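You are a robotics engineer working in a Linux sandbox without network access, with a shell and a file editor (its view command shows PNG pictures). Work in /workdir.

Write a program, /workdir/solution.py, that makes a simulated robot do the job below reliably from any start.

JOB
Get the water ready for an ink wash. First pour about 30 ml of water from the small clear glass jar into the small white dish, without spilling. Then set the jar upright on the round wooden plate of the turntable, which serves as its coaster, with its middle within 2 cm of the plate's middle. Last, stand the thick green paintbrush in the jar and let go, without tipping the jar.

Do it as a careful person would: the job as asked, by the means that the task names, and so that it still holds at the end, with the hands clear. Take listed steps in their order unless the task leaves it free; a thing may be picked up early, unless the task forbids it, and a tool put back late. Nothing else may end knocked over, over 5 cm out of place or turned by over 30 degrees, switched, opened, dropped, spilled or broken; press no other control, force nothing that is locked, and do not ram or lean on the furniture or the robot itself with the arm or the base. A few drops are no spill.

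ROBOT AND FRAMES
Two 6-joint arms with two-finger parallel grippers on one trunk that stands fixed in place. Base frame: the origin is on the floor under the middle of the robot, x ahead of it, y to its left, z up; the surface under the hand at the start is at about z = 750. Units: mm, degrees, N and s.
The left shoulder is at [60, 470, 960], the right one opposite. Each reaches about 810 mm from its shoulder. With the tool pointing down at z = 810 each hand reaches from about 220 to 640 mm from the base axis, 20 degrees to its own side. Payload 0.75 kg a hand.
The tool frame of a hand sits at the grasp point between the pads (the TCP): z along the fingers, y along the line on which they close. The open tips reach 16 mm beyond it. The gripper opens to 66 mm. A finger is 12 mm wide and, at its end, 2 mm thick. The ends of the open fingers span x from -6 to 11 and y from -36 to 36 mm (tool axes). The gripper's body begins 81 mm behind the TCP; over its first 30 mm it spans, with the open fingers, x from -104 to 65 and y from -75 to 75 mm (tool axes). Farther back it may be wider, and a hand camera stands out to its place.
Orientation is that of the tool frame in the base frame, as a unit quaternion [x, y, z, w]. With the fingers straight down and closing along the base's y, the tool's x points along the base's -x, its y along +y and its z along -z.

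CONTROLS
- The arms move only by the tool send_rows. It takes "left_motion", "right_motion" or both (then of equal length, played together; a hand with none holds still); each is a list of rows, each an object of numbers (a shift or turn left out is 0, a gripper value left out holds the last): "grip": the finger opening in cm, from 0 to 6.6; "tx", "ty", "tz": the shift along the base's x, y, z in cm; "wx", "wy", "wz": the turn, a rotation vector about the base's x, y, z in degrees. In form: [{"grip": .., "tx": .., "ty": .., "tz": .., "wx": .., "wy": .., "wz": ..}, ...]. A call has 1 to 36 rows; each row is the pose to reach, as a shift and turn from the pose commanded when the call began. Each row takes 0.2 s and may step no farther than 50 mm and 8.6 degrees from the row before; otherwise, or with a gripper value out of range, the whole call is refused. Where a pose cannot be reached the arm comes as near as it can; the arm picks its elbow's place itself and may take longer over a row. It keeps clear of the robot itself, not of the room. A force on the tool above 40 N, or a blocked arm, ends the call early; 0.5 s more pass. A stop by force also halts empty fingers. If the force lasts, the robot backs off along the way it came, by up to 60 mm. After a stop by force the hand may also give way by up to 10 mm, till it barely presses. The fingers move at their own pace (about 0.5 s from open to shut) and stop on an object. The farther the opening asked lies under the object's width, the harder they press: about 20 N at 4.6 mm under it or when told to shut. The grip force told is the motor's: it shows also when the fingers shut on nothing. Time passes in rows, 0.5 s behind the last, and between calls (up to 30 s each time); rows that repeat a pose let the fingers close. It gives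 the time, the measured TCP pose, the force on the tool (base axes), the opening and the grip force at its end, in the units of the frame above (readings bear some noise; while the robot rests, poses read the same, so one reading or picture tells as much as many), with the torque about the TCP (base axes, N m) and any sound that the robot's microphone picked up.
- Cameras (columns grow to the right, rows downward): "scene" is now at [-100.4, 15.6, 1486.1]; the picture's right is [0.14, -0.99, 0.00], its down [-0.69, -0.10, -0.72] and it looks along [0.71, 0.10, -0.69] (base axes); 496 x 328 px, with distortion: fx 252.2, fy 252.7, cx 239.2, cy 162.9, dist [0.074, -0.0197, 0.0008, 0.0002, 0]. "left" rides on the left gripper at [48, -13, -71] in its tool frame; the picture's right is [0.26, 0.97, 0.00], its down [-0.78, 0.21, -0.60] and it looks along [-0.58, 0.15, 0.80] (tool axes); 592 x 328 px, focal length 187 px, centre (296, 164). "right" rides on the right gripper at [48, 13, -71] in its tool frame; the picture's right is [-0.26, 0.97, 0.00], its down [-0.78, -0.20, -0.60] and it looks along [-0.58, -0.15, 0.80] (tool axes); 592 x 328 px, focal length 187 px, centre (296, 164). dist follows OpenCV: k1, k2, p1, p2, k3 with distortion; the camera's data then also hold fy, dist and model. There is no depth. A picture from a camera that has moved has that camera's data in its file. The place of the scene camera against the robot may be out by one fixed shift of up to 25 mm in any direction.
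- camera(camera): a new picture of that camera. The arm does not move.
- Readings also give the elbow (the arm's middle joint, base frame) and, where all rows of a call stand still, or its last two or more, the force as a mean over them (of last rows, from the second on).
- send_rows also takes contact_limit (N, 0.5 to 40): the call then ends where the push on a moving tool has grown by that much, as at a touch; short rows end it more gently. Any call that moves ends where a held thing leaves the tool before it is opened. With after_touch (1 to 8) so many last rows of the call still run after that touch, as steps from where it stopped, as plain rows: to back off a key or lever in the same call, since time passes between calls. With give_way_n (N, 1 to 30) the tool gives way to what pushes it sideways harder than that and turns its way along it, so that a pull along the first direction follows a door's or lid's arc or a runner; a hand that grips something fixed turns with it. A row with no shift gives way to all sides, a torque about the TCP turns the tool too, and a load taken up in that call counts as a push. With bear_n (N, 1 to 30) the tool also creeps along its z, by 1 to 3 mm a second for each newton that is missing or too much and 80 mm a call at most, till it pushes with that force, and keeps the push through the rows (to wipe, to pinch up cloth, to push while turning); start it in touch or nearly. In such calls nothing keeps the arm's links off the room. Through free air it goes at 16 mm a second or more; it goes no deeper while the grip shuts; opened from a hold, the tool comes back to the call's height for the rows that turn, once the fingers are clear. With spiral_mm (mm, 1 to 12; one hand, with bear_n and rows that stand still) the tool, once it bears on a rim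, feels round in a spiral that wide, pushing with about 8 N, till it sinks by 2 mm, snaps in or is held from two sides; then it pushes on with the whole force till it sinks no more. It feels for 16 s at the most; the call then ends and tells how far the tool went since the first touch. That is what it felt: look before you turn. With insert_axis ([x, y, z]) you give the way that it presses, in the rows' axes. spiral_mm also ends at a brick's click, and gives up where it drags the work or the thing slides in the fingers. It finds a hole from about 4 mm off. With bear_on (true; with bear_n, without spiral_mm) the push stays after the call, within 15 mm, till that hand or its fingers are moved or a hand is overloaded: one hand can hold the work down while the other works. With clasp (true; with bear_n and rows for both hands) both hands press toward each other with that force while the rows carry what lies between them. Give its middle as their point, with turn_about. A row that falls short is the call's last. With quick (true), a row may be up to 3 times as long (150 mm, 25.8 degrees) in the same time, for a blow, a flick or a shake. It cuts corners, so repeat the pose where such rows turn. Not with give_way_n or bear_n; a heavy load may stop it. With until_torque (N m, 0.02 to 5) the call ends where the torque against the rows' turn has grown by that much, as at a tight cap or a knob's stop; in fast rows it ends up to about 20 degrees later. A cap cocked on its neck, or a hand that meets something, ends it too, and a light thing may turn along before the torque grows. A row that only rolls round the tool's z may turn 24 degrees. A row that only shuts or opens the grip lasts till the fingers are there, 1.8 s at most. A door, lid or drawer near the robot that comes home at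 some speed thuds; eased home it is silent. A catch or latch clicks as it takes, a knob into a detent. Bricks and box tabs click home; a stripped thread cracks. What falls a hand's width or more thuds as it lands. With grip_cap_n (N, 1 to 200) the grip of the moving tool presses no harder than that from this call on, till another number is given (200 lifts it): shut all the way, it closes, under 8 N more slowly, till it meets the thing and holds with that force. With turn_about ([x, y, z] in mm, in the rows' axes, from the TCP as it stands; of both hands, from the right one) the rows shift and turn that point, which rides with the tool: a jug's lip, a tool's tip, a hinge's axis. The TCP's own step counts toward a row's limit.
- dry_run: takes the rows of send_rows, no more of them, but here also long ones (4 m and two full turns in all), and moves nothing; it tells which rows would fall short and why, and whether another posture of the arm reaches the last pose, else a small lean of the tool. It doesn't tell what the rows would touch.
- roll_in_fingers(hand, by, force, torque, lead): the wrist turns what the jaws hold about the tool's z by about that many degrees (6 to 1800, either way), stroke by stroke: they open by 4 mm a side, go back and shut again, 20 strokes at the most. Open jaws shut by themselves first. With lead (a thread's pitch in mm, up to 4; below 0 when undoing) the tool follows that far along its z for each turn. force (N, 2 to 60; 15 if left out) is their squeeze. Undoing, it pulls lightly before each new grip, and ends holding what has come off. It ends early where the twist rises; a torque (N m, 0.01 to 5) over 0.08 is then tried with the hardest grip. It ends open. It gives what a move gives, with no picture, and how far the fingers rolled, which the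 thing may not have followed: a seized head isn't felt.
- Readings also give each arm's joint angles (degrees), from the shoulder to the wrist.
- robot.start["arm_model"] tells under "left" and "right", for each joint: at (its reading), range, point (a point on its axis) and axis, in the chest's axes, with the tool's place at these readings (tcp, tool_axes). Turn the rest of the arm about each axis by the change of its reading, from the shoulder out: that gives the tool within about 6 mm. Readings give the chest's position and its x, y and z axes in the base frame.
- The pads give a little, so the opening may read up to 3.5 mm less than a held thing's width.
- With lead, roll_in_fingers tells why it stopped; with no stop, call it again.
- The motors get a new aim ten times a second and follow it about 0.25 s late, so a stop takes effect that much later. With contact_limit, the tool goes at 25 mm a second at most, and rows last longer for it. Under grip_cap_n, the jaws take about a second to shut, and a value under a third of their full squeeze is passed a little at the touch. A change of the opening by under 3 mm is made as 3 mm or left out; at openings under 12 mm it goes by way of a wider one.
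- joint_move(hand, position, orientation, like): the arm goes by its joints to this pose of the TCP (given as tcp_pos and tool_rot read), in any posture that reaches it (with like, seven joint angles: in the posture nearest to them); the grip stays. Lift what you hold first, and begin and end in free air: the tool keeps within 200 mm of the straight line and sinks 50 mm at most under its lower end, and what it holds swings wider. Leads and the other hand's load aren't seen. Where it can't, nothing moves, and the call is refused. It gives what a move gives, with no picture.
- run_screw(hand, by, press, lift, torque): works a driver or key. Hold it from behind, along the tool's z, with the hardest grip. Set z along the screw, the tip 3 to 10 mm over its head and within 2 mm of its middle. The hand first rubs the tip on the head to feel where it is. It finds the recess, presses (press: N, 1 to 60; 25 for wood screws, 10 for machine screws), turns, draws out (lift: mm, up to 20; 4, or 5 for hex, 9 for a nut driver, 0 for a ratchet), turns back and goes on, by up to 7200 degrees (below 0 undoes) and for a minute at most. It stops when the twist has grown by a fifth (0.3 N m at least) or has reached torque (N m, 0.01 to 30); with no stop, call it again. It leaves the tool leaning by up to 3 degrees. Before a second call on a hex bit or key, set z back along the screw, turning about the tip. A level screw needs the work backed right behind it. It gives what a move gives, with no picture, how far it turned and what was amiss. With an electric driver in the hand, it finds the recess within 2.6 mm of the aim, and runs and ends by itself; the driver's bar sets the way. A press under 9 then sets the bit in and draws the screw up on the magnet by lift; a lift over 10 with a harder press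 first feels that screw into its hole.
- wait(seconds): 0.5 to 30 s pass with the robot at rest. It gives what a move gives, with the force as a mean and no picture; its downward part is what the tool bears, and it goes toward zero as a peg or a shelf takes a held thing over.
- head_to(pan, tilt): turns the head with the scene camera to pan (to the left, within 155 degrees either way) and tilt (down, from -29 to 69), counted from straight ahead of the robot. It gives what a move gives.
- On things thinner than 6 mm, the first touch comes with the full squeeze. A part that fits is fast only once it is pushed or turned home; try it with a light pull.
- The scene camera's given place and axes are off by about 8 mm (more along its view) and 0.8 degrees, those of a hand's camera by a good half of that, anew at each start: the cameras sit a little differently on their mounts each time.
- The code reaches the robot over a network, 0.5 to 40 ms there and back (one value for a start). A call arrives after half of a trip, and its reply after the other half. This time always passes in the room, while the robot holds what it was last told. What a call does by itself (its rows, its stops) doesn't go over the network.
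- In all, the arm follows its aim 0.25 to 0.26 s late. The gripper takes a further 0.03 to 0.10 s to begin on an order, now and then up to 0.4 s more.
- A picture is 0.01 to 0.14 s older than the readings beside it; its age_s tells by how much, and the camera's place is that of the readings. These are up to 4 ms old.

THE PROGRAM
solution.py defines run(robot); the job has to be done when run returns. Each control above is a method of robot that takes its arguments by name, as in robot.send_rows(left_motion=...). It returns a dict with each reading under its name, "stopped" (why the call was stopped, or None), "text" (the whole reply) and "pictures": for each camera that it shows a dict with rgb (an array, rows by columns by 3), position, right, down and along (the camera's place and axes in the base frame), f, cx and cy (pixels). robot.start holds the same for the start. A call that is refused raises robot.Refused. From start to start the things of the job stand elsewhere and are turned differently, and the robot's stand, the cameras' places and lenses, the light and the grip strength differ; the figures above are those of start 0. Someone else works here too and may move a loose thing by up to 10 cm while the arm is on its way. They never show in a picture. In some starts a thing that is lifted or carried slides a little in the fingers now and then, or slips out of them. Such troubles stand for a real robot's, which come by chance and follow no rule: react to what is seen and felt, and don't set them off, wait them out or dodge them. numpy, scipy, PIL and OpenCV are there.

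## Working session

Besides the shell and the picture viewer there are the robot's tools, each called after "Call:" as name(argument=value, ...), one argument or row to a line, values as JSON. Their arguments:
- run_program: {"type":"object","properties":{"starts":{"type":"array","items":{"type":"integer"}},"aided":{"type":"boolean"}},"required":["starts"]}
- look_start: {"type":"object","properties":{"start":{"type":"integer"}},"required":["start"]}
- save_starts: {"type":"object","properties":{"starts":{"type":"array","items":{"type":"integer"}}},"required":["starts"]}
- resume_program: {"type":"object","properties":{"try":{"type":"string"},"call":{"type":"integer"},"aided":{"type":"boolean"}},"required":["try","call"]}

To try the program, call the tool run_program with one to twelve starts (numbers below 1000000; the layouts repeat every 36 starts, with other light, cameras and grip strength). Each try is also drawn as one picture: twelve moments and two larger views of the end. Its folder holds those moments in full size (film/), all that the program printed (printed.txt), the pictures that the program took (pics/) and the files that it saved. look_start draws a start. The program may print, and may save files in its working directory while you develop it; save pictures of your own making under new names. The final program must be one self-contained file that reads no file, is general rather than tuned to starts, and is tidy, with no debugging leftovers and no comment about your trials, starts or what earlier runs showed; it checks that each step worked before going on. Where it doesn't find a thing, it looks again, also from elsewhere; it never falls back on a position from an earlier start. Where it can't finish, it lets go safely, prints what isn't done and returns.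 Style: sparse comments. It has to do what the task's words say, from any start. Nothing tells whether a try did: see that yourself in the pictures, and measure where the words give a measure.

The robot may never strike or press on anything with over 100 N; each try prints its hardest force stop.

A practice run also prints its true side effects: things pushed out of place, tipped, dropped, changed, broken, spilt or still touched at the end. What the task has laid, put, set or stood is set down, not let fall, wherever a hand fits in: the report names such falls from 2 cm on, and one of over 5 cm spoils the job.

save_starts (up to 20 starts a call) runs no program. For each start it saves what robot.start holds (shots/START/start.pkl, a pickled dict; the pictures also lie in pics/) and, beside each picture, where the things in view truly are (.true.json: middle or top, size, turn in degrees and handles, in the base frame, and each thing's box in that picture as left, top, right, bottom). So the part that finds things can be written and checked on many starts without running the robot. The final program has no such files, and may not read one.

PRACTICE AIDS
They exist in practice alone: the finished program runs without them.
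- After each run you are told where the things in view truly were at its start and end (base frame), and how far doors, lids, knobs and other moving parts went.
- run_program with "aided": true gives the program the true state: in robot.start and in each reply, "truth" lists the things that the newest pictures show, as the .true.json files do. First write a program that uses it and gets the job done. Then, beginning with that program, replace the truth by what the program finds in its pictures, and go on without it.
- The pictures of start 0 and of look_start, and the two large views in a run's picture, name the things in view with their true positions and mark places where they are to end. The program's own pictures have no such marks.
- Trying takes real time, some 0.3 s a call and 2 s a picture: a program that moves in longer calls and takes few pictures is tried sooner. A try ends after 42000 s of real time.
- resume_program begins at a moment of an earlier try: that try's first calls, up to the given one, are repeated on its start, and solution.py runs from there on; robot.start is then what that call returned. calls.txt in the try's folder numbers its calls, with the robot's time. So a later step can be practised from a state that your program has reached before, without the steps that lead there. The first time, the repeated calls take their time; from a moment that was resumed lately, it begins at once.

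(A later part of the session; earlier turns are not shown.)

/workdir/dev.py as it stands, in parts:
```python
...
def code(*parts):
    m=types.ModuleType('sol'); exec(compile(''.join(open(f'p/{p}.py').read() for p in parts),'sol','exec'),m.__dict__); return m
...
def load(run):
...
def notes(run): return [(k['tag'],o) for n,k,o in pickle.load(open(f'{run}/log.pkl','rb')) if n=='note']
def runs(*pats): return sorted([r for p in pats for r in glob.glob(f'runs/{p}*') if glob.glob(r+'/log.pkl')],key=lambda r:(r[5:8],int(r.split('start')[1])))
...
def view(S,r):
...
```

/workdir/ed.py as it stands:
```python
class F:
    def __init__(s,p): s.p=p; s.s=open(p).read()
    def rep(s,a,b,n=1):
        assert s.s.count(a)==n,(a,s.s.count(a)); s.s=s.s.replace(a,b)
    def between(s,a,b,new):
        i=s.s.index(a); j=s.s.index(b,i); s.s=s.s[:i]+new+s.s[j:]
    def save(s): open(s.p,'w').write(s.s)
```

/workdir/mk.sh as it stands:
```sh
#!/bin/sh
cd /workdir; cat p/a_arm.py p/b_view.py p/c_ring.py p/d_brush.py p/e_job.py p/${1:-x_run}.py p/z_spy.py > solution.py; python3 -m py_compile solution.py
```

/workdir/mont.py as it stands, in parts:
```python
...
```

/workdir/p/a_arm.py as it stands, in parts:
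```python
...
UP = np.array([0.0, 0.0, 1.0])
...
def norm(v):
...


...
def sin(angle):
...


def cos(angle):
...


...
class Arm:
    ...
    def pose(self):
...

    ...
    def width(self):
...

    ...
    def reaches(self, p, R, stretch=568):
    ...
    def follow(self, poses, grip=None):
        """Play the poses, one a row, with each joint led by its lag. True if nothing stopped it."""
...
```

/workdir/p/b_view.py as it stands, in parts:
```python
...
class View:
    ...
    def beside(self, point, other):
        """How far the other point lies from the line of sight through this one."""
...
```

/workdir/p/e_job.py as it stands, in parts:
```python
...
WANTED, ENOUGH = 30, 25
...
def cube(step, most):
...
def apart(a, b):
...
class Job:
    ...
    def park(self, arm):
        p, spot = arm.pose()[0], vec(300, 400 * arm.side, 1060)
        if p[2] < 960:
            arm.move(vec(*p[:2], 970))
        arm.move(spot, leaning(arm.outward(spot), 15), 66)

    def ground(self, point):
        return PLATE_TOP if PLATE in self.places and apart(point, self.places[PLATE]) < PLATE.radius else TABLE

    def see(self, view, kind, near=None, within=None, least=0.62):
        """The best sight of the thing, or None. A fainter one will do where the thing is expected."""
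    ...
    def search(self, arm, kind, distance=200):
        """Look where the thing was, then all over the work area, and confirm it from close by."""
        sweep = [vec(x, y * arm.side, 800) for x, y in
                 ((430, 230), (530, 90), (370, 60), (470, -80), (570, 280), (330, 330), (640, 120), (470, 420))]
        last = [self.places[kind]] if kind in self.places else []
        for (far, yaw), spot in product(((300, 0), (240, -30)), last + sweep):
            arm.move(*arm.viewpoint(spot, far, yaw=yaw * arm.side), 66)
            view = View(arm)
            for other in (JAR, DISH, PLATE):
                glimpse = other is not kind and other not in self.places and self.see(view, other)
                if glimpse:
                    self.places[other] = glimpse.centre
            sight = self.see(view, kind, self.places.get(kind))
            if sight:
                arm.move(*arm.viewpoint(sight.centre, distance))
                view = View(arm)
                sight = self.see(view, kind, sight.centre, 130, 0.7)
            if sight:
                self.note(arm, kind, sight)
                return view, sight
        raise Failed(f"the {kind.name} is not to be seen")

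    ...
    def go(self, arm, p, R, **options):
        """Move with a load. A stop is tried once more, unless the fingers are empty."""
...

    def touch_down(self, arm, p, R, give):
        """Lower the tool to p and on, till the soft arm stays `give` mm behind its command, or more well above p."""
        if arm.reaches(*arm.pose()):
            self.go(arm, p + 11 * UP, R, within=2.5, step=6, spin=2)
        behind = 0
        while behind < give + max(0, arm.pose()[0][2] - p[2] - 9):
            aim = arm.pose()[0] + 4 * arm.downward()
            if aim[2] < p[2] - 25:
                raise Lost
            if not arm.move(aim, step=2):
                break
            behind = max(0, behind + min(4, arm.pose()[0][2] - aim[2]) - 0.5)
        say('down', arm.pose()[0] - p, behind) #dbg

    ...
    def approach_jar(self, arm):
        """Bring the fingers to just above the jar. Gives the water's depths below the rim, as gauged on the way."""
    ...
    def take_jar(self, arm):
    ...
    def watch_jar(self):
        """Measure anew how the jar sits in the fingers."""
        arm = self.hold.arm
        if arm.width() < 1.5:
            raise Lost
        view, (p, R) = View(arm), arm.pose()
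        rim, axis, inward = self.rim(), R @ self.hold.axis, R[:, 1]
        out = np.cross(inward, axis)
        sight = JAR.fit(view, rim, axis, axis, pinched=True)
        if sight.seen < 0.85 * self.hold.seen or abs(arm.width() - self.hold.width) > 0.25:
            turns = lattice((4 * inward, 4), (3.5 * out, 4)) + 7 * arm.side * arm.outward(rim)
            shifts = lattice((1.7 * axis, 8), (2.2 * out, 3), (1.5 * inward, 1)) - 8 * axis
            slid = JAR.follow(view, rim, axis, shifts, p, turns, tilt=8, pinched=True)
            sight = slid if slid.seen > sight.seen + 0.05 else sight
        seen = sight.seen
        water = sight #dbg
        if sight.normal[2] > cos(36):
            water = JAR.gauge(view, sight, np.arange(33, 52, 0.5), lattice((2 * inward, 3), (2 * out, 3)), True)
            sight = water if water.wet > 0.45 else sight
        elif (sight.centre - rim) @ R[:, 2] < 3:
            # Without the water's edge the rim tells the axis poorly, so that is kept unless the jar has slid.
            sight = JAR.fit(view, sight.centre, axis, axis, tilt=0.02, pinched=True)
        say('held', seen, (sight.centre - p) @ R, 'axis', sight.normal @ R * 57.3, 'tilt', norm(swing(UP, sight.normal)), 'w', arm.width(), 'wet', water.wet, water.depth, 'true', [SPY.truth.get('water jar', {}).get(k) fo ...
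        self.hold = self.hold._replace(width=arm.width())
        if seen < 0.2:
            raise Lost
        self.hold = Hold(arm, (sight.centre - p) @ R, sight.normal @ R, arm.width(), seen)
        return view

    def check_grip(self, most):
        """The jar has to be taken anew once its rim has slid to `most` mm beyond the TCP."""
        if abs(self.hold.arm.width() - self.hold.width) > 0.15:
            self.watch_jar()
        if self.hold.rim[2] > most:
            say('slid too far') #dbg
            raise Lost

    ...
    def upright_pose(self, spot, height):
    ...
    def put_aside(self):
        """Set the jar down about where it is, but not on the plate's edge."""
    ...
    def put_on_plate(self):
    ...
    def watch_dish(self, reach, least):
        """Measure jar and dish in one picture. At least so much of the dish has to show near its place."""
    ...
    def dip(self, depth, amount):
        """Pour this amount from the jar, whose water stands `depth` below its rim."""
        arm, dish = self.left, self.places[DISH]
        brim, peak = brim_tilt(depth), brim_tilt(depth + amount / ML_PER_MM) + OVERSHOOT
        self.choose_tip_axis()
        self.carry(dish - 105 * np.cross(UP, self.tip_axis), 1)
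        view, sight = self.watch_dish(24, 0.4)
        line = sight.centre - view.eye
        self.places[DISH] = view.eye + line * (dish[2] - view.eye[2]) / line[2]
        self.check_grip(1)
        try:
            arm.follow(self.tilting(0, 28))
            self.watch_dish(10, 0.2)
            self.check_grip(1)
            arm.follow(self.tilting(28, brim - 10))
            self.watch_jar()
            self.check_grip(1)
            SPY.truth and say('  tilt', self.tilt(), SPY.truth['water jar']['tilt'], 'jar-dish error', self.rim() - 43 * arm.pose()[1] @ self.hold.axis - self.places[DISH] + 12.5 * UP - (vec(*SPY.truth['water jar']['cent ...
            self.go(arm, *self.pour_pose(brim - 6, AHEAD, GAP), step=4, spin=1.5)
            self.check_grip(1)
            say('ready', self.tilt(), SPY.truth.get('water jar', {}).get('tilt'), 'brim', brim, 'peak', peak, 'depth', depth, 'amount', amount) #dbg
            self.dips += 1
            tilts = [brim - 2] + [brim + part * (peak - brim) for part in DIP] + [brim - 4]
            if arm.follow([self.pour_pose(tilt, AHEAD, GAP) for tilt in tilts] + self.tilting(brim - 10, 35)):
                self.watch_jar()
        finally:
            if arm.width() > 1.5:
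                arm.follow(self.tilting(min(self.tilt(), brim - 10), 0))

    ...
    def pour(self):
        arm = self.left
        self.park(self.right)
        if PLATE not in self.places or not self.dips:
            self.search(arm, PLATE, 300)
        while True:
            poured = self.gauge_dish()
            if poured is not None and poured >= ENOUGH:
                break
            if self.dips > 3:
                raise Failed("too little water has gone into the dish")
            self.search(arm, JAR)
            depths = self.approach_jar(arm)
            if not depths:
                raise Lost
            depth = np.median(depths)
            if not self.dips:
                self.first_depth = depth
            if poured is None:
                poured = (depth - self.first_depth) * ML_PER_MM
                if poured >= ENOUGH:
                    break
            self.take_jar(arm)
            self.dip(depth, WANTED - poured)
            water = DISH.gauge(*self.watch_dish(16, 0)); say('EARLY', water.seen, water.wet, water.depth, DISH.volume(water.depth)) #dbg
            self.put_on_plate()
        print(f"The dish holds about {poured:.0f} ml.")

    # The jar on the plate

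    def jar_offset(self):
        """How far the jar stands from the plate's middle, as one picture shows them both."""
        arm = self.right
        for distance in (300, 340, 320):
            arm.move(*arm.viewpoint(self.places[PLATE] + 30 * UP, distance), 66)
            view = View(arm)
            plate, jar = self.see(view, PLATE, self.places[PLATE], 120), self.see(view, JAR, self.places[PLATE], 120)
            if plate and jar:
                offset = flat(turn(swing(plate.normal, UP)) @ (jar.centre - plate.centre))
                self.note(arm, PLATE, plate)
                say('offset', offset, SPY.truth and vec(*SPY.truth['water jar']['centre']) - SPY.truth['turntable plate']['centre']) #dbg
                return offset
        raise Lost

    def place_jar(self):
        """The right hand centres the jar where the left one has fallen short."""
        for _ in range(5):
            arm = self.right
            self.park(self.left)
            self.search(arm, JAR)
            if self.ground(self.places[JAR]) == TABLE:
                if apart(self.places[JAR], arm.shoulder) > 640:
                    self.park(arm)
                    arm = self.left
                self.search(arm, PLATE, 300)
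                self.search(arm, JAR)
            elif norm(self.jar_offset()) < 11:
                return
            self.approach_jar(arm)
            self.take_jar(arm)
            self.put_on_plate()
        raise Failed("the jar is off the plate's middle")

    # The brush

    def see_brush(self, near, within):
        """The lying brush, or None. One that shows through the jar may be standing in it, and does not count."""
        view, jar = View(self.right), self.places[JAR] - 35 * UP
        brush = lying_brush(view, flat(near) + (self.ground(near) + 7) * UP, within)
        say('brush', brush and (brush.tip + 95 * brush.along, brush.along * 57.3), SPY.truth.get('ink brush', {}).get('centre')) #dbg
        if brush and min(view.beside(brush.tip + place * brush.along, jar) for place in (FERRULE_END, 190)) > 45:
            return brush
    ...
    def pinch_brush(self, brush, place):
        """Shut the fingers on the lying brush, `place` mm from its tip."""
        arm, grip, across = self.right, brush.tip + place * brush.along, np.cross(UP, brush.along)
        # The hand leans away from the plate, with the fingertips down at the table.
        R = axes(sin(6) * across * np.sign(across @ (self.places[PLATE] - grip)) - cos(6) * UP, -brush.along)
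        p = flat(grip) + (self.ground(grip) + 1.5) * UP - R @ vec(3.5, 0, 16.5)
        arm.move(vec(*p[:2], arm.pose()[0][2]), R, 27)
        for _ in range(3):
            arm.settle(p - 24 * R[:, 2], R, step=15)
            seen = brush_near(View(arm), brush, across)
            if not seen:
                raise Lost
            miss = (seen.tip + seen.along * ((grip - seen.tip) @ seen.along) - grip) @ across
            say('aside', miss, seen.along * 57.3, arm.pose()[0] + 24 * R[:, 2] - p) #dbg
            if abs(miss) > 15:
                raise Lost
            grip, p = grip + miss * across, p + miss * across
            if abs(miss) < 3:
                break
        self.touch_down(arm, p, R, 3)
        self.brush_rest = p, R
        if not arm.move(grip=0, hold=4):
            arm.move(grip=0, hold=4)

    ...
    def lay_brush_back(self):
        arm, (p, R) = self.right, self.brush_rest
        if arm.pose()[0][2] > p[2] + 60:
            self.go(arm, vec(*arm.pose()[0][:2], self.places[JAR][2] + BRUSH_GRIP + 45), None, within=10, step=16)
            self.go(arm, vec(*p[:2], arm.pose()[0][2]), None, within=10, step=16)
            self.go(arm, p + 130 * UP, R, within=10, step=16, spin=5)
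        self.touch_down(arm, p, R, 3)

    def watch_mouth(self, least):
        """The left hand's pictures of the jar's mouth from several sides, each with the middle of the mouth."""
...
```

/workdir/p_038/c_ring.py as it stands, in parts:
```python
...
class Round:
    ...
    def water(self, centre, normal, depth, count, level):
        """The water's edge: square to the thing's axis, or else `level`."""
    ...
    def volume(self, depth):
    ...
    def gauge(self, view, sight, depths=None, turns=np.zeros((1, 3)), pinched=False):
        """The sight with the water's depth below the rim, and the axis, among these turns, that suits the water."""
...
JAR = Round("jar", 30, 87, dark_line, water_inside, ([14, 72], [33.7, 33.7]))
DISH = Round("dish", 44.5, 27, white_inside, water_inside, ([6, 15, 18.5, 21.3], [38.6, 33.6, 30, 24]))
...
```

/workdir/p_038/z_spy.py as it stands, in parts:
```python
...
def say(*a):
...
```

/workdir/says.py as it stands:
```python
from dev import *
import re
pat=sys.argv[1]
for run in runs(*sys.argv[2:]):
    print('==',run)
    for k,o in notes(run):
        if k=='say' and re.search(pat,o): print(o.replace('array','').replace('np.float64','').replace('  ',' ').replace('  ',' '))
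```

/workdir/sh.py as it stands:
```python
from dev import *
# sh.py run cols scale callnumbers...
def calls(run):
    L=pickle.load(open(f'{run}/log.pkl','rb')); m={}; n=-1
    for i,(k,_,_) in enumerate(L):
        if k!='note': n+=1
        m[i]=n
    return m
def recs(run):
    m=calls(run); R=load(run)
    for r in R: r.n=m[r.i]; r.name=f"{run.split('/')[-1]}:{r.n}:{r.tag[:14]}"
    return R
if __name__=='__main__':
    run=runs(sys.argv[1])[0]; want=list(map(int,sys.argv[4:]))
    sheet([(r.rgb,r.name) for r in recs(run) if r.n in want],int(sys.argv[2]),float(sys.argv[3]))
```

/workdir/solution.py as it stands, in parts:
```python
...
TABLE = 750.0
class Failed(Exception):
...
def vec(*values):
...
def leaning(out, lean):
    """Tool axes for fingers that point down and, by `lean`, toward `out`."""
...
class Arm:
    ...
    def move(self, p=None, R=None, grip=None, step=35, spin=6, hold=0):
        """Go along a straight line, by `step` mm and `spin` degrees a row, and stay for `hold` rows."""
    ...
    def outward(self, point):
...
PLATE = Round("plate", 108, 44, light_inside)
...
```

```bash
cd /workdir && cp -r p p_041 && PYTHONPATH=. python3 - <<'E'
from ed import F
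f=F('p/e_job.py')
f.rep('''    def touch_down(self, arm, p, R, give):
        """Lower the tool to p and on, till the soft arm stays `give` mm behind its command, or more well above p."""
        if arm.reaches(*arm.pose()):
            self.go(arm, p + 11 * UP, R, within=2.5, step=6, spin=2)
        behind = 0
''','''    def hover(self, arm, p, R):
        if arm.reaches(*arm.pose()):
            self.go(arm, p + 11 * UP, R, within=2.5, step=6, spin=2)

    def touch_down(self, arm, p, give):
        """Lower the tool to p and on, till the soft arm stays `give` mm behind its command, or more well above p."""
        behind = 0
''')
f.rep('''        arm = self.hold.arm
        self.touch_down(arm, *self.upright_pose(goal, self.ground(goal) + JAR.height), 4.5)
''','''        arm = self.hold.arm
        for _ in range(2):
            p, R = self.upright_pose(goal, self.ground(goal) + JAR.height)
            self.hover(arm, p, R)
            if not self.has_slid():
                break
            self.watch_jar()
        self.touch_down(arm, p, 4.5)
''')
f.rep('''    def check_grip(self, most):
        """The jar has to be taken anew once its rim has slid to `most` mm beyond the TCP."""
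        if abs(self.hold.arm.width() - self.hold.width) > 0.15:
''','''    def has_slid(self):
        return abs(self.hold.arm.width() - self.hold.width) > 0.15

    def check_grip(self, most):
        """The jar has to be taken anew once its rim has slid to `most` mm beyond the TCP."""
        if self.has_slid():
''')
f.rep('''                break
        self.touch_down(arm, p, R, 3)
        self.brush_rest = p, R
''','''                break
        self.hover(arm, p, R)
        self.touch_down(arm, p, 3)
        self.brush_rest = p, R
''')
f.rep('''step=16, spin=5)
        self.touch_down(arm, p, R, 3)
''','''step=16, spin=5)
        self.hover(arm, p, R)
        self.touch_down(arm, p, 3)
''')
f.rep("self.watch_dish(10, 0.2)","self.watch_dish(10, 0.12)")
f.between('''            water = DISH.gauge(*self.watch_dish(16, 0)); say''','''        print(f"The dish''','''            water = DISH.gauge(*self.watch_dish(16, 0))
            say('EARLY', water.seen, water.wet, water.depth, DISH.volume(water.depth)) #dbg
            if water.wet > 0.5 and DISH.volume(water.depth) < ENOUGH - 2:
                self.put_aside()
            else:
                self.put_on_plate()
''')
f.save()
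E
grep -n "touch_down" p/e_job.py; python3 final.py; ./mk.sh
```

```text
134:    def touch_down(self, arm, p, give):
324:        self.touch_down(arm, p, 4.5)
544:        self.touch_down(arm, p, 3)
580:        self.touch_down(arm, p, 3)
undefined set()
unused {None, '__init__', '_', 'run'}
unused attrs set()
1208 lines
```

```bash
cd /workdir && sed -i 's/DISH.volume(water.depth) < ENOUGH - 2/DISH.volume(water.depth) < 99/' solution.py && grep -c "< 99" solution.py
```

```text
1
```

Call:
run_program(
  starts=[23,32,87,10],
  aided=true,
)

```text
start 23: the program ran to its end; ended at 193 s after 96 calls; force stops 0; side effects: none; picture: runs/042_start23/film.png
truly, at the start (base frame, mm): water jar middle [496.0, 102.0, 794.0], turned -28.0 degrees; mixing dish middle [550.0, 289.0, 765.0], turned -49.0 degrees; turntable top [520.0, -100.0, 795.0], turned -90.0 degrees; ink brush middle [520.0, -250.0, 756.0], turned -90.0 degrees; turntable plate middle [520.0, -100.0, 788.0], turned to -0.0 degrees (shut 0.0, open 360.0)
truly, at the end (base frame, mm): water jar middle [516.0, 192.0, 794.0], turned -25.0 degrees; mixing dish middle [550.0, 289.0, 765.0], turned -49.0 degrees; turntable top [520.0, -100.0, 795.0], turned -90.0 degrees; ink brush middle [520.0, -250.0, 756.0], turned -90.0 degrees
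truly, parts that move: turntable plate turns from 0 (shut) to 360 (open) degrees: -0 at the start, -0 to -0 on the way, -0 at the end; light box switch turns from -10 (shut) to 10 (open) degrees: -10 at the start, -10 to -10 on the way, -10 at the end; dimmer dial turns from 0 (shut) to 240 (open) degrees: 0 at the start, 0 to 0 on the way, 0 at the end
The dish holds about 27 ml.
Stopped: the jar is not to be seen.
Not done: setting the jar on the plate.
Not done: standing the brush in the jar.

start 32: the program ran to its end; ended at 241 s after 134 calls; force stops 0; side effects: none; picture: runs/042_start32/film.png
truly, at the start (base frame, mm): water jar middle [436.0, 77.0, 794.0], turned 100.0 degrees; mixing dish middle [574.0, 304.0, 765.0], turned 38.0 degrees; turntable top [470.0, -150.0, 795.0], turned -90.0 degrees; ink brush middle [470.0, -300.0, 756.0], turned -90.0 degrees; turntable plate middle [470.0, -150.0, 788.0], turned to -0.0 degrees (shut 0.0, open 360.0)
truly, at the end (base frame, mm): water jar middle [539.0, 206.0, 794.0], turned 116.0 degrees; mixing dish middle [574.0, 304.0, 765.0], turned 38.0 degrees; turntable top [470.0, -150.0, 795.0], turned -90.0 degrees; ink brush middle [470.0, -300.0, 756.0], turned -90.0 degrees; turntable plate middle [470.0, -150.0, 788.0], turned to -0.0 degrees (shut 0.0, open 360.0)
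truly, parts that move: turntable plate turns from 0 (shut) to 360 (open) degrees: -0 at the start, -0 to -0 on the way, -0 at the end; dimmer dial turns from 0 (shut) to 240 (open) degrees: 0 at the start, 0 to 0 on the way, 0 at the end; light box switch turns from -10 (shut) to 10 (open) degrees: -10 at the start, -10 to -10 on the way, -10 at the end
recover 34 ['pour', 'dip', 'watch_dish']
The dish holds about 33 ml.
Stopped: the jar is not to be seen.
Not done: setting the jar on the plate.
Not done: standing the brush in the jar.

start 87: the program ran to its end; ended at 191 s after 96 calls; force stops 0; side effects: none; picture: runs/042_start87/film.png
truly, at the start (base frame, mm): water jar middle [402.0, 96.0, 794.0], turned -1.0 degrees; mixing dish middle [547.0, 302.0, 765.0], turned -78.0 degrees; turntable top [470.0, -150.0, 795.0], turned -90.0 degrees; ink brush middle [470.0, -300.0, 756.0], turned -90.0 degrees; turntable plate middle [470.0, -150.0, 788.0], turned to -0.0 degrees (shut 0.0, open 360.0)
truly, at the end (base frame, mm): water jar middle [515.0, 206.0, 794.0], turned 12.0 degrees; mixing dish middle [547.0, 302.0, 765.0], turned -78.0 degrees; turntable top [470.0, -150.0, 795.0], turned -90.0 degrees; ink brush middle [470.0, -300.0, 756.0], turned -90.0 degrees; turntable plate middle [470.0, -150.0, 788.0], turned to -0.0 degrees (shut 0.0, open 360.0)
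truly, parts that move: turntable plate turns from 0 (shut) to 360 (open) degrees: -0 at the start, -0 to -0 on the way, -0 at the end; light box switch turns from -10 (shut) to 10 (open) degrees: -10 at the start, -10 to -10 on the way, -10 at the end; dimmer dial turns from 0 (shut) to 240 (open) degrees: 0 at the start, 0 to 0 on the way, 0 at the end
The dish holds about 28 ml.
Stopped: the jar is not to be seen.
Not done: setting the jar on the plate.
Not done: standing the brush in the jar.

start 10: the program ran to its end; ended at 271 s after 183 calls; force stops 0; side effects: none; picture: runs/042_start10/film.png
truly, at the start (base frame, mm): water jar middle [492.0, 65.0, 794.0], turned 95.0 degrees; mixing dish middle [506.0, 271.0, 765.0], turned -126.0 degrees; turntable top [470.0, -150.0, 795.0], turned -90.0 degrees; ink brush middle [470.0, -300.0, 756.0], turned -90.0 degrees; turntable plate middle [470.0, -150.0, 788.0], turned to -0.0 degrees (shut 0.0, open 360.0)
truly, at the end (base frame, mm): water jar middle [468.0, -149.0, 839.0], turned 68.0 degrees; mixing dish middle [506.0, 271.0, 765.0], turned -126.0 degrees; turntable top [470.0, -150.0, 795.0], turned -99.0 degrees; ink brush middle [476.0, -132.0, 880.0], turned -55.0 degrees; turntable plate middle [470.0, -150.0, 788.0], turned to -9.3 degrees (shut 0.0, open 360.0)
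truly, parts that move: turntable plate turns from 0 (shut) to 360 (open) degrees: -0 at the start, -9.3 to 0.1 on the way, -9.3 at the end
The dish holds about 28 ml.
```

```bash
cd /workdir && python3 says.py 'dish|RECOVER|EARLY|GAUGE' 042_start32 041_start32 | cut -c1-170; rm -f v/a.png; python3 sh.py 042_start32 2 1.0 34 20
```

```text
== runs/041_start32
[3] see dish left None
[3] see dish left (([554.8, 328.2, 774.9]), ([2.3, 0.4]), (0.74))
[9] see dish left (([578.3, 312. , 784.1]), ([-0.5, 0.2]), (0.89))
[11] see dish left (([581.5, 306.5, 782.3]), ([0. , 0.7]), (0.94))
[13] see dish left None
[15] see dish left None
[17] see dish left None
[19] see dish left None
[21] see dish left None
[34] dish 0.51 [ 1. -12.5 3.1]
[36] dish 0.52 [-2.5 1.5 1.5]
[38] tilt 43.50 44 jar-dish error [ 0.3 3.1 -3.9] [ 9.5 -3. 0. ]
[43] dish 0.57 [-3.3 -2.5 2.8]
[43] EARLY 0.59 0.70 12.50 26.78
[54] RECOVER [' File "solution.py", line 827, in carry', ' raise Lost'] ['attempt', 'work', 'pour', 'put_on_plate', 'carry']
[65] see dish left (([588.3, 297. , 786.3]), ([-0.8, -0.2]), (1.0))
[67] see dish left (([588.7, 297. , 781.6]), ([-1. , -0.4]), (0.98))
[67] GAUGE 1.00 12.18 28.00
[71] see dish right None
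[73] see dish right None
[75] see dish right None
[77] see dish right None
[79] see dish right None
[81] see dish right None
[99] see dish right None
[101] see dish right None
[103] see dish right None
[151] see dish right None
== runs/042_start32
[3] see dish left None
[3] see dish left (([555.5, 328.6, 775.9]), ([2. , 0.1]), (0.74))
[9] see dish left (([577.4, 311.7, 784.3]), ([-0.3, 0.4]), (0.89))
[11] see dish left (([580.7, 305.9, 782.3]), ([-0.1, 0.9]), (0.94))
[13] see dish left None
[15] see dish left None
[17] see dish left None
[19] see dish left None
[21] see dish left None
[34] dish 0.36 [ 0.2 -15.1 4.9]
[34] RECOVER [' File "solution.py", line 903, in watch_dish', ' raise Lost'] ['attempt', 'work', 'pour', 'dip', 'watch_dish']
[50] see dish left (([586.4, 297.9, 784.2]), ([-0.8, -0.1]), (1.0))
[52] see dish left (([587.5, 297.3, 779.5]), ([-0.9, -0.4]), (0.99))
[54] see dish left (([584.5, 296.1, 784.1]), ([-0.3, -0.1]), (1.0))
[56] see dish left (([585.4, 296. , 779. ]), ([ 0.1, -0.3]), (1.0))
[58] see dish left None
[60] see dish left None
[62] see dish left None
[70] dish 0.52 [-4.2 -3.3 3.1]
[72] dish 0.60 [-2.8 -1. 3.4]
[74] tilt 45.03 45 jar-dish error [-1.2 1.4 -0.6] [ 9.5 -3.1 0. ]
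[79] dish 0.55 [-3.4 -2.7 4.1]
[79] EARLY 0.59 0.72 10.93 32.94
[88] see dish left (([584.7, 300.1, 786.5]), ([-0.5, -0. ]), (1.0))
[90] see dish left (([586.1, 299.3, 783.1]), ([-0.5, -0. ]), (1.0))
[90] GAUGE 0.99 10.88 33.16
[94] see dish right None
[96] see dish right None
[98] see dish right None
[100] see dish right None
[102] see dish right None
[104] see dish right None
[106] see dish right None
[108] see dish right None
[110] see dish right None
[112] see dish right None
[114] see dish right None
[116] see dish right None
[118] see dish right None
[120] see dish right None
[122] see dish right None
[124] see dish right None
[126] see dish right None
[128] see dish right None
[130] see dish right None
[132] see dish right None
```

View /workdir/v/a.png

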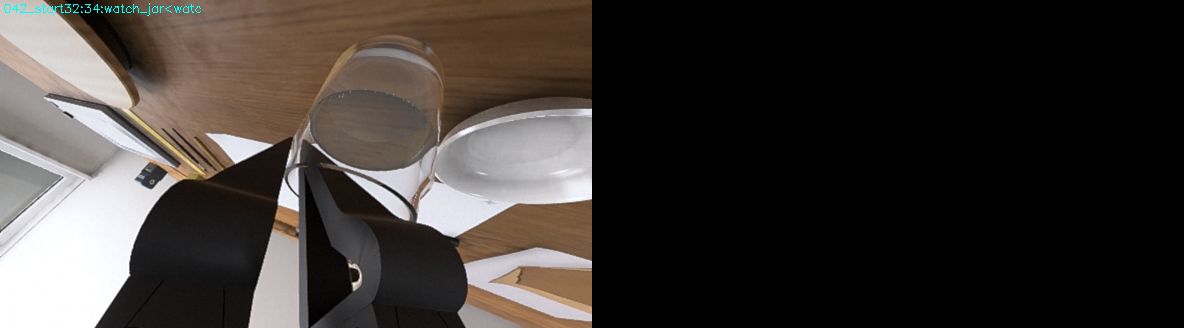

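```bash
cd /workdir && cat dev.py sh.py; cat t74.py
```

```text
import pickle,glob,sys,types,importlib,numpy as np,cv2
from mont import mont
np.set_printoptions(precision=1,suppress=True,linewidth=220)
def code(*parts):
    m=types.ModuleType('sol'); exec(compile(''.join(open(f'p/{p}.py').read() for p in parts),'sol','exec'),m.__dict__); return m
class Rec: pass
def load(run):
    L=pickle.load(open(f'{run}/log.pkl','rb')); st={}; T={}; out=[]
    start=L[0][2]
    for i,(n,k,o) in enumerate(L):
        if n=='note': continue
        st={**st,**o}
        t=o.get('truth')
        if t:
            if isinstance(t,dict): t=t.get('things',t)
            T={**T,**{x['name']:x for x in t if not(x['name']=='ink brush' and x['size'][0]<12)}}
        if n=='camera':
            r=Rec(); r.i=i; r.tag=k['tag']; r.cam=k['camera']; r.pic=o['pictures'][r.cam]; r.rgb=r.pic['rgb']; r.st=st; r.T=T; r.run=run; r.bias=k.get('bias'); r.start=start; r.name=f"{run.split('/')[-1]}:{i}:{r.tag}"; out.append(r)
    return out
def notes(run): return [(k['tag'],o) for n,k,o in pickle.load(open(f'{run}/log.pkl','rb')) if n=='note']
def runs(*pats): return sorted([r for p in pats for r in glob.glob(f'runs/{p}*') if glob.glob(r+'/log.pkl')],key=lambda r:(r[5:8],int(r.split('start')[1])))
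def sheet(items,cols,sc=1,box=None,path='v/a.png'):
    ims=[]
    for im,label in items:
        if box: im=im[box[1]:box[3],box[0]:box[2]]
        im=cv2.resize(np.ascontiguousarray(im).astype(np.uint8),None,fx=sc,fy=sc,interpolation=cv2.INTER_CUBIC if sc>1 else cv2.INTER_AREA)
        cv2.putText(im,label,(3,12),0,.4,(0,255,255),1); ims.append(im)
    mont(ims,cols,path)
def arm_of(S,r):
    rob=types.SimpleNamespace(start=r.start if 'arm_model' in r.start else pickle.load(open('shots/0/start.pkl','rb')))
    a=S.Arm(rob,r.cam,dict(r.st)); a.picture=lambda:r.rgb
    return a
_M={}
def view(S,r):
    key=(r.run,r.cam)
    if key not in _M:
        import os
        f=f'{r.run}/mount_{r.cam}.npy'
        if not os.path.exists(f):
            rs=[x for x in load(r.run) if x.cam==r.cam and x.st[r.cam+'_gripper_width']>27][:7]
            np.save(f,np.median([S.View(arm_of(S,x)).arm.mounts[0] for x in rs],0))
        _M[key]=np.load(f)
    a=arm_of(S,r); a.mounts=[_M[key]]*7
    if r.bias is not None and r.bias[0].shape==(6,): a.offsets,a.lift=r.bias
    return S.View(a)
from dev import *
# sh.py run cols scale callnumbers...
def calls(run):
    L=pickle.load(open(f'{run}/log.pkl','rb')); m={}; n=-1
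    for i,(k,_,_) in enumerate(L):
        if k!='note': n+=1
        m[i]=n
    return m
def recs(run):
    m=calls(run); R=load(run)
    for r in R: r.n=m[r.i]; r.name=f"{run.split('/')[-1]}:{r.n}:{r.tag[:14]}"
    return R
if __name__=='__main__':
    run=runs(sys.argv[1])[0]; want=list(map(int,sys.argv[4:]))
    sheet([(r.rgb,r.name) for r in recs(run) if r.n in want],int(sys.argv[2]),float(sys.argv[3]))
from sh import *
import re
from multiprocessing import Pool
S=code('a_arm','b_view','c_ring','d_brush','e_job')
def one(run):
    R=[r for r in recs(run) if r.tag.startswith('watch_mouth')]
    if not R or 'water jar' not in R[0].T: return []
    old={}
    for k,o in notes(run):
        m=re.match(r'\[(\d+)\] see jar left (.*)',o) if k=='say' else None
        if m: old[int(m[1])]=[float(x) for x in re.findall(r'-?\d+\.?\d*',m[2].replace('float64',''))]
    out=[]
    for r in R:
        v=view(S,r); T=np.r_[r.T['water jar']['centre'][:2],881]
        ss=[s for s in S.JAR.find(v,T+[8,-8,0],70,794) if abs(s.centre[2]-881)<16 and S.apart(s.centre,T)<50]
        s=max(ss,key=lambda s:s.seen,default=None)
        o=old.get(r.n); ok=bool(o) and abs(o[2]-881)<16
        out.append((run[5:],r.n,r.tag[12:16],o and ok and np.array(o[:3])-T,s and s.centre-T,s and s.seen,s and S.brush_stands(v,s.centre),r.T.get('ink brush',{}).get('tilt')))
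    return out
with Pool(2) as P: O=sum(P.map(one,runs(*sys.argv[1:])),[])
pickle.dump(O,open('v/mouth.pkl','wb'))
good=lambda x:isinstance(x,np.ndarray)
print(len(O),'old ok',sum(good(o[3]) for o in O),'new ok',sum(good(o[4]) and o[5]>.5 for o in O))
for o in O:
    if not(good(o[3]) and good(o[4]) and np.linalg.norm(o[3]-o[4])<4) or (o[2].startswith('br') and not o[6]): print(*o)
```

```bash
cd /workdir && cat > t75.py <<'E'
from sh import *
import re
from multiprocessing import Pool
S=code('a_arm','b_view','c_ring','d_brush','e_job')
def one(run):
    N=[o for k,o in notes(run) if k=='say']
    first=[(int(re.match(r'\[(\d+)',o)[1]),float(o.split()[2])) for o in N if '] dish ' in o][:1]
    if not first: return []
    n,seen=first[0]; r=[r for r in recs(run) if r.n==n][0]
    if 'mixing dish' not in r.T: return []
    v=view(S,r); T=np.r_[r.T['mixing dish']['centre'][:2],777]
    s0=S.DISH.follow(v,T,S.UP,S.cube(2,12),tilt=0.02)
    out=[]
    for d in (45,65,95):
        for a in range(0,360,90):
            s=S.DISH.follow(v,s0.centre+d*np.array([S.cos(a+20),S.sin(a+20),0]),S.UP,S.cube(2,12),tilt=0.02)
            out.append((d,s.seen,v.beside(s.centre,s0.centre),seen,s0.seen))
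    return out
with Pool(2) as P: O=np.array(sum(P.map(one,runs(*sys.argv[1:])),[]))
for d in (45,65,95):
    o=O[(O[:,0]==d)&(O[:,2]>8)]; print(d,len(o),np.percentile(o[:,1],[50,75,90,95,100])*100)
print(np.sort(O[::12,3])*100)
E
time python3 t75.py 041 039
```

```text
45 38 [16.5 21.6 28.  29.6 45.1]
65 53 [15.6 22.6 34.2 39.  45.1]
95 94 [13.9 23.3 35.3 38.2 51.7]
[51. 56. 64. 75. 76. 78. 80. 82. 83. 85. 87. 87. 89. 89. 90. 92. 95. 95. 95. 95. 97. 97. 97. 97.]
real	0m36.336s
user	1m1.343s
sys	0m8.356s
```

```bash
cd /workdir && cat > t76.py <<'E'
from sh import *
seen=set(); tot=set()
for run in runs(*sys.argv[1:]):
    L=pickle.load(open(run+'/log.pkl','rb')); n=-1; last=None; st=run.split('start')[1]
    for k,a,o in L:
        if k=='note': continue
        n+=1
        t=o.get('truth') or []; t=t.get('things',t) if isinstance(t,dict) else t
        for x in t:
            if x['name']=='mixing dish':
                tot.add(st); c=np.array(x['centre'])
                if last is not None and np.linalg.norm(c-last)>8 and st not in seen: print(run[5:],n,a['tag'],c-last); seen.add(st)
                last=c
print(len(tot))
E
python3 t76.py 02 03 04
```

```text
023_start63 73 take_jar<pour [18.  1.  0.]
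87
```

```bash
cd /workdir && PYTHONPATH=. python3 - <<'E'
from ed import F
f=F('p/e_job.py')
f.rep('''        p, spot = arm.pose()[0], vec(300, 400 * arm.side, 1060)
        if p[2] < 960:
            arm.move(vec(*p[:2], 970))
        arm.move(spot, leaning(arm.outward(spot), 15), 66)
''','''        p, spot = arm.pose()[0], vec(300, 400 * arm.side, 1060)
        if p[2] < 960:
            arm.move(vec(*p[:2], 970))
        if norm(p - spot) > 30:
            arm.move(spot, leaning(arm.outward(spot), 15), 66)

    def other(self, arm):
        return self.right if arm is self.left else self.left
''')
f.rep('''        last = [self.places[kind]] if kind in self.places else []
''','''        last = [self.places[kind]] if kind in self.places else []
        self.park(self.other(arm))
''')
f.rep('''        arm = self.left
        self.park(self.right)
        if PLATE''','''        arm = self.left
        if PLATE''')
f.rep('''        arm = self.right
        for distance in (300, 340, 320):
''','''        arm = self.right
        self.park(self.left)
        for distance in (300, 340, 320):
''')
f.between('''    def place_jar(self):''','''    # The brush''','''    def jar_hand(self):
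        """The right hand centres the jar where the left one has fallen short, unless it is out of its reach."""
        jar = self.places[JAR]
        return self.left if self.ground(jar) == TABLE and apart(jar, self.right.shoulder) > 640 else self.right

    def place_jar(self):
        for _ in range(5):
            try:
                self.search(self.jar_hand(), JAR)
            except Failed:
                self.search(self.other(self.jar_hand()), JAR)
            arm = self.jar_hand()
            if self.ground(self.places[JAR]) == TABLE:
                self.search(arm, PLATE, 300)
                self.search(arm, JAR)
            elif norm(self.jar_offset()) < 11:
                return
            self.approach_jar(arm)
            self.take_jar(arm)
            self.put_on_plate()
        raise Failed("the jar is off the plate's middle")

''')
f.rep("self.watch_dish(24, 0.4)","self.watch_dish(24, 0.35)")
f.save()
E
python3 final.py; ./mk.sh; sed -i 's/DISH.volume(water.depth) < ENOUGH - 2/DISH.volume(water.depth) < 99/' solution.py && grep -c "< 99" solution.py; grep -n "park(" p/e_job.py
```

```text
undefined set()
unused {None, '__init__', 'run', '_'}
unused attrs set()
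1216 lines
1
69:    def park(self, arm):
106:        self.park(self.other(arm))
465:        self.park(self.left)
625:        self.park(self.left)
659:        self.park(arm)
674:            self.park(self.left)
701:        self.park(self.right)
704:        self.park(self.right)
705:        self.park(self.left)
```

Call:
run_program(
  starts=[23,32,87,20,77,5],
  aided=true,
)

```text
start 23: the program ran to its end; ended at 302 s after 211 calls; force stops 0; side effects: none; picture: runs/043_start23/film.png
truly, at the start (base frame, mm): water jar middle [496.0, 102.0, 794.0], turned -28.0 degrees; mixing dish middle [550.0, 289.0, 765.0], turned -49.0 degrees; turntable top [520.0, -100.0, 795.0], turned -90.0 degrees; ink brush middle [520.0, -250.0, 756.0], turned -90.0 degrees; turntable plate middle [520.0, -100.0, 788.0], turned to -0.0 degrees (shut 0.0, open 360.0)
truly, at the end (base frame, mm): water jar middle [521.0, -100.0, 839.0], turned -42.0 degrees; mixing dish middle [550.0, 289.0, 765.0], turned -49.0 degrees; turntable top [520.0, -100.0, 795.0], turned -92.0 degrees; ink brush middle [539.0, -96.0, 880.0], turned -90.0 degrees
truly, parts that move: turntable plate turns from 0 (shut) to 360 (open) degrees: -0 at the start, -2.2 to 1.4 on the way, -2.2 at the end
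The dish holds about 30 ml.
   STOP 150 stopped in row 1 (right hand): the held thing left the tool; the commanded pose is now the measured one
recover 150 ['place_brush', 'go']

start 32: the program ran to its end; ended at 277 s after 186 calls; force stops 0; side effects: none; picture: runs/043_start32/film.png
truly, at the start (base frame, mm): water jar middle [436.0, 77.0, 794.0], turned 100.0 degrees; mixing dish middle [574.0, 304.0, 765.0], turned 38.0 degrees; turntable top [470.0, -150.0, 795.0], turned -90.0 degrees; ink brush middle [470.0, -300.0, 756.0], turned -90.0 degrees; turntable plate middle [470.0, -150.0, 788.0], turned to -0.0 degrees (shut 0.0, open 360.0)
truly, at the end (base frame, mm): water jar middle [470.0, -151.0, 839.0], turned 80.0 degrees; mixing dish middle [574.0, 304.0, 765.0], turned 38.0 degrees; turntable top [470.0, -150.0, 795.0], turned -92.0 degrees; ink brush middle [474.0, -133.0, 880.0], turned -105.0 degrees; turntable plate middle [470.0, -150.0, 788.0], turned to -1.8 degrees (shut 0.0, open 360.0)
truly, parts that move: turntable plate turns from 0 (shut) to 360 (open) degrees: -0 at the start, -2 to 0.2 on the way, -1.8 at the end
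The dish holds about 28 ml.
recover 88 ['place_jar', 'put_on_plate', 'carry']

start 87: the program ran to its end; ended at 440 s after 294 calls; force stops 0; side effects: spilled 6 ml or g; something was spilt; picture: runs/043_start87/film.png
truly, at the start (base frame, mm): water jar middle [402.0, 96.0, 794.0], turned -1.0 degrees; mixing dish middle [547.0, 302.0, 765.0], turned -78.0 degrees; turntable top [470.0, -150.0, 795.0], turned -90.0 degrees; ink brush middle [470.0, -300.0, 756.0], turned -90.0 degrees; turntable plate middle [470.0, -150.0, 788.0], turned to -0.0 degrees (shut 0.0, open 360.0)
truly, at the end (base frame, mm): water jar middle [467.0, -150.0, 839.0], turned -42.0 degrees; mixing dish middle [547.0, 302.0, 765.0], turned -78.0 degrees; turntable top [470.0, -150.0, 795.0], turned -90.0 degrees; ink brush middle [471.0, -132.0, 880.0], turned -79.0 degrees; turntable plate middle [470.0, -150.0, 788.0], turned to 0.2 degrees (shut 0.0, open 360.0)
truly, parts that move: turntable plate turns from 0 (shut) to 360 (open) degrees: -0 at the start, -0 to 0.2 on the way, 0.2 at the end
The dish holds about 29 ml.
recover 82 ['place_jar', 'put_on_plate', 'carry', 'check_grip']
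recover 121 ['place_jar', 'put_on_plate', 'carry', 'check_grip']
recover 162 ['place_jar', 'take_jar', 'check_grip']
   STOP 203 stopped in row 1 (right hand): the held thing left the tool; the commanded pose is now the measured one
recover 203 ['place_jar', 'put_on_plate', 'carry', 'go']

start 20: the program ran to its end; ended at 259 s after 169 calls; force stops 0; side effects: none; picture: runs/043_start20/film.png
truly, at the start (base frame, mm): water jar middle [488.0, 59.0, 794.0], turned 81.0 degrees; mixing dish middle [525.0, 208.0, 765.0], turned -70.0 degrees; turntable top [470.0, -150.0, 795.0], turned -90.0 degrees; ink brush middle [470.0, -300.0, 756.0], turned -90.0 degrees; turntable plate middle [470.0, -150.0, 788.0], turned to -0.0 degrees (shut 0.0, open 360.0)
truly, at the end (base frame, mm): water jar middle [471.0, -151.0, 839.0], turned 59.0 degrees; mixing dish middle [525.0, 208.0, 765.0], turned -70.0 degrees; turntable top [470.0, -150.0, 795.0], turned -100.0 degrees; ink brush middle [474.0, -132.0, 880.0], turned -84.0 degrees; turntable plate middle [470.0, -150.0, 788.0], turned to -10.3 degrees (shut 0.0, open 360.0)
truly, parts that move: turntable plate turns from 0 (shut) to 360 (open) degrees: -0 at the start, -10.3 to -0 on the way, -10.3 at the end
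The dish holds about 31 ml.

start 77: the program ran to its end; ended at 269 s after 185 calls; force stops 0; side effects: none; picture: runs/043_start77/film.png
truly, at the start (base frame, mm): water jar middle [629.0, 137.0, 794.0], turned 9.0 degrees; mixing dish middle [528.0, 305.0, 765.0], turned 106.0 degrees; turntable top [520.0, -100.0, 795.0], turned -90.0 degrees; ink brush middle [520.0, -250.0, 756.0], turned -90.0 degrees; turntable plate middle [520.0, -100.0, 788.0], turned to -0.0 degrees (shut 0.0, open 360.0)
truly, at the end (base frame, mm): water jar middle [522.0, -100.0, 839.0], turned -17.0 degrees; mixing dish middle [528.0, 305.0, 765.0], turned 106.0 degrees; turntable top [520.0, -100.0, 795.0], turned -91.0 degrees; ink brush middle [530.0, -83.0, 880.0], turned -74.0 degrees
truly, parts that move: turntable plate turns from 0 (shut) to 360 (open) degrees: -0 at the start, -1.8 to -0 on the way, -1.2 at the end
The dish holds about 33 ml.

start 5: the program ran to its end; ended at 256 s after 177 calls; force stops 0; side effects: none; picture: runs/043_start5/film.png
truly, at the start (base frame, mm): water jar middle [629.0, 137.0, 794.0], turned 9.0 degrees; mixing dish middle [528.0, 305.0, 765.0], turned 106.0 degrees; turntable top [520.0, -100.0, 795.0], turned -90.0 degrees; ink brush middle [520.0, -250.0, 756.0], turned -90.0 degrees; turntable plate middle [520.0, -100.0, 788.0], turned to -0.0 degrees (shut 0.0, open 360.0)
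truly, at the end (base frame, mm): water jar middle [521.0, -102.0, 839.0], turned -21.0 degrees; mixing dish middle [528.0, 305.0, 765.0], turned 106.0 degrees; turntable top [520.0, -100.0, 795.0], turned -88.0 degrees; ink brush middle [527.0, -84.0, 880.0], turned -85.0 degrees
truly, parts that move: turntable plate turns from 0 (shut) to 360 (open) degrees: -0 at the start, -2.3 to 1.7 on the way, 1.7 at the end
The dish holds about 32 ml.
```

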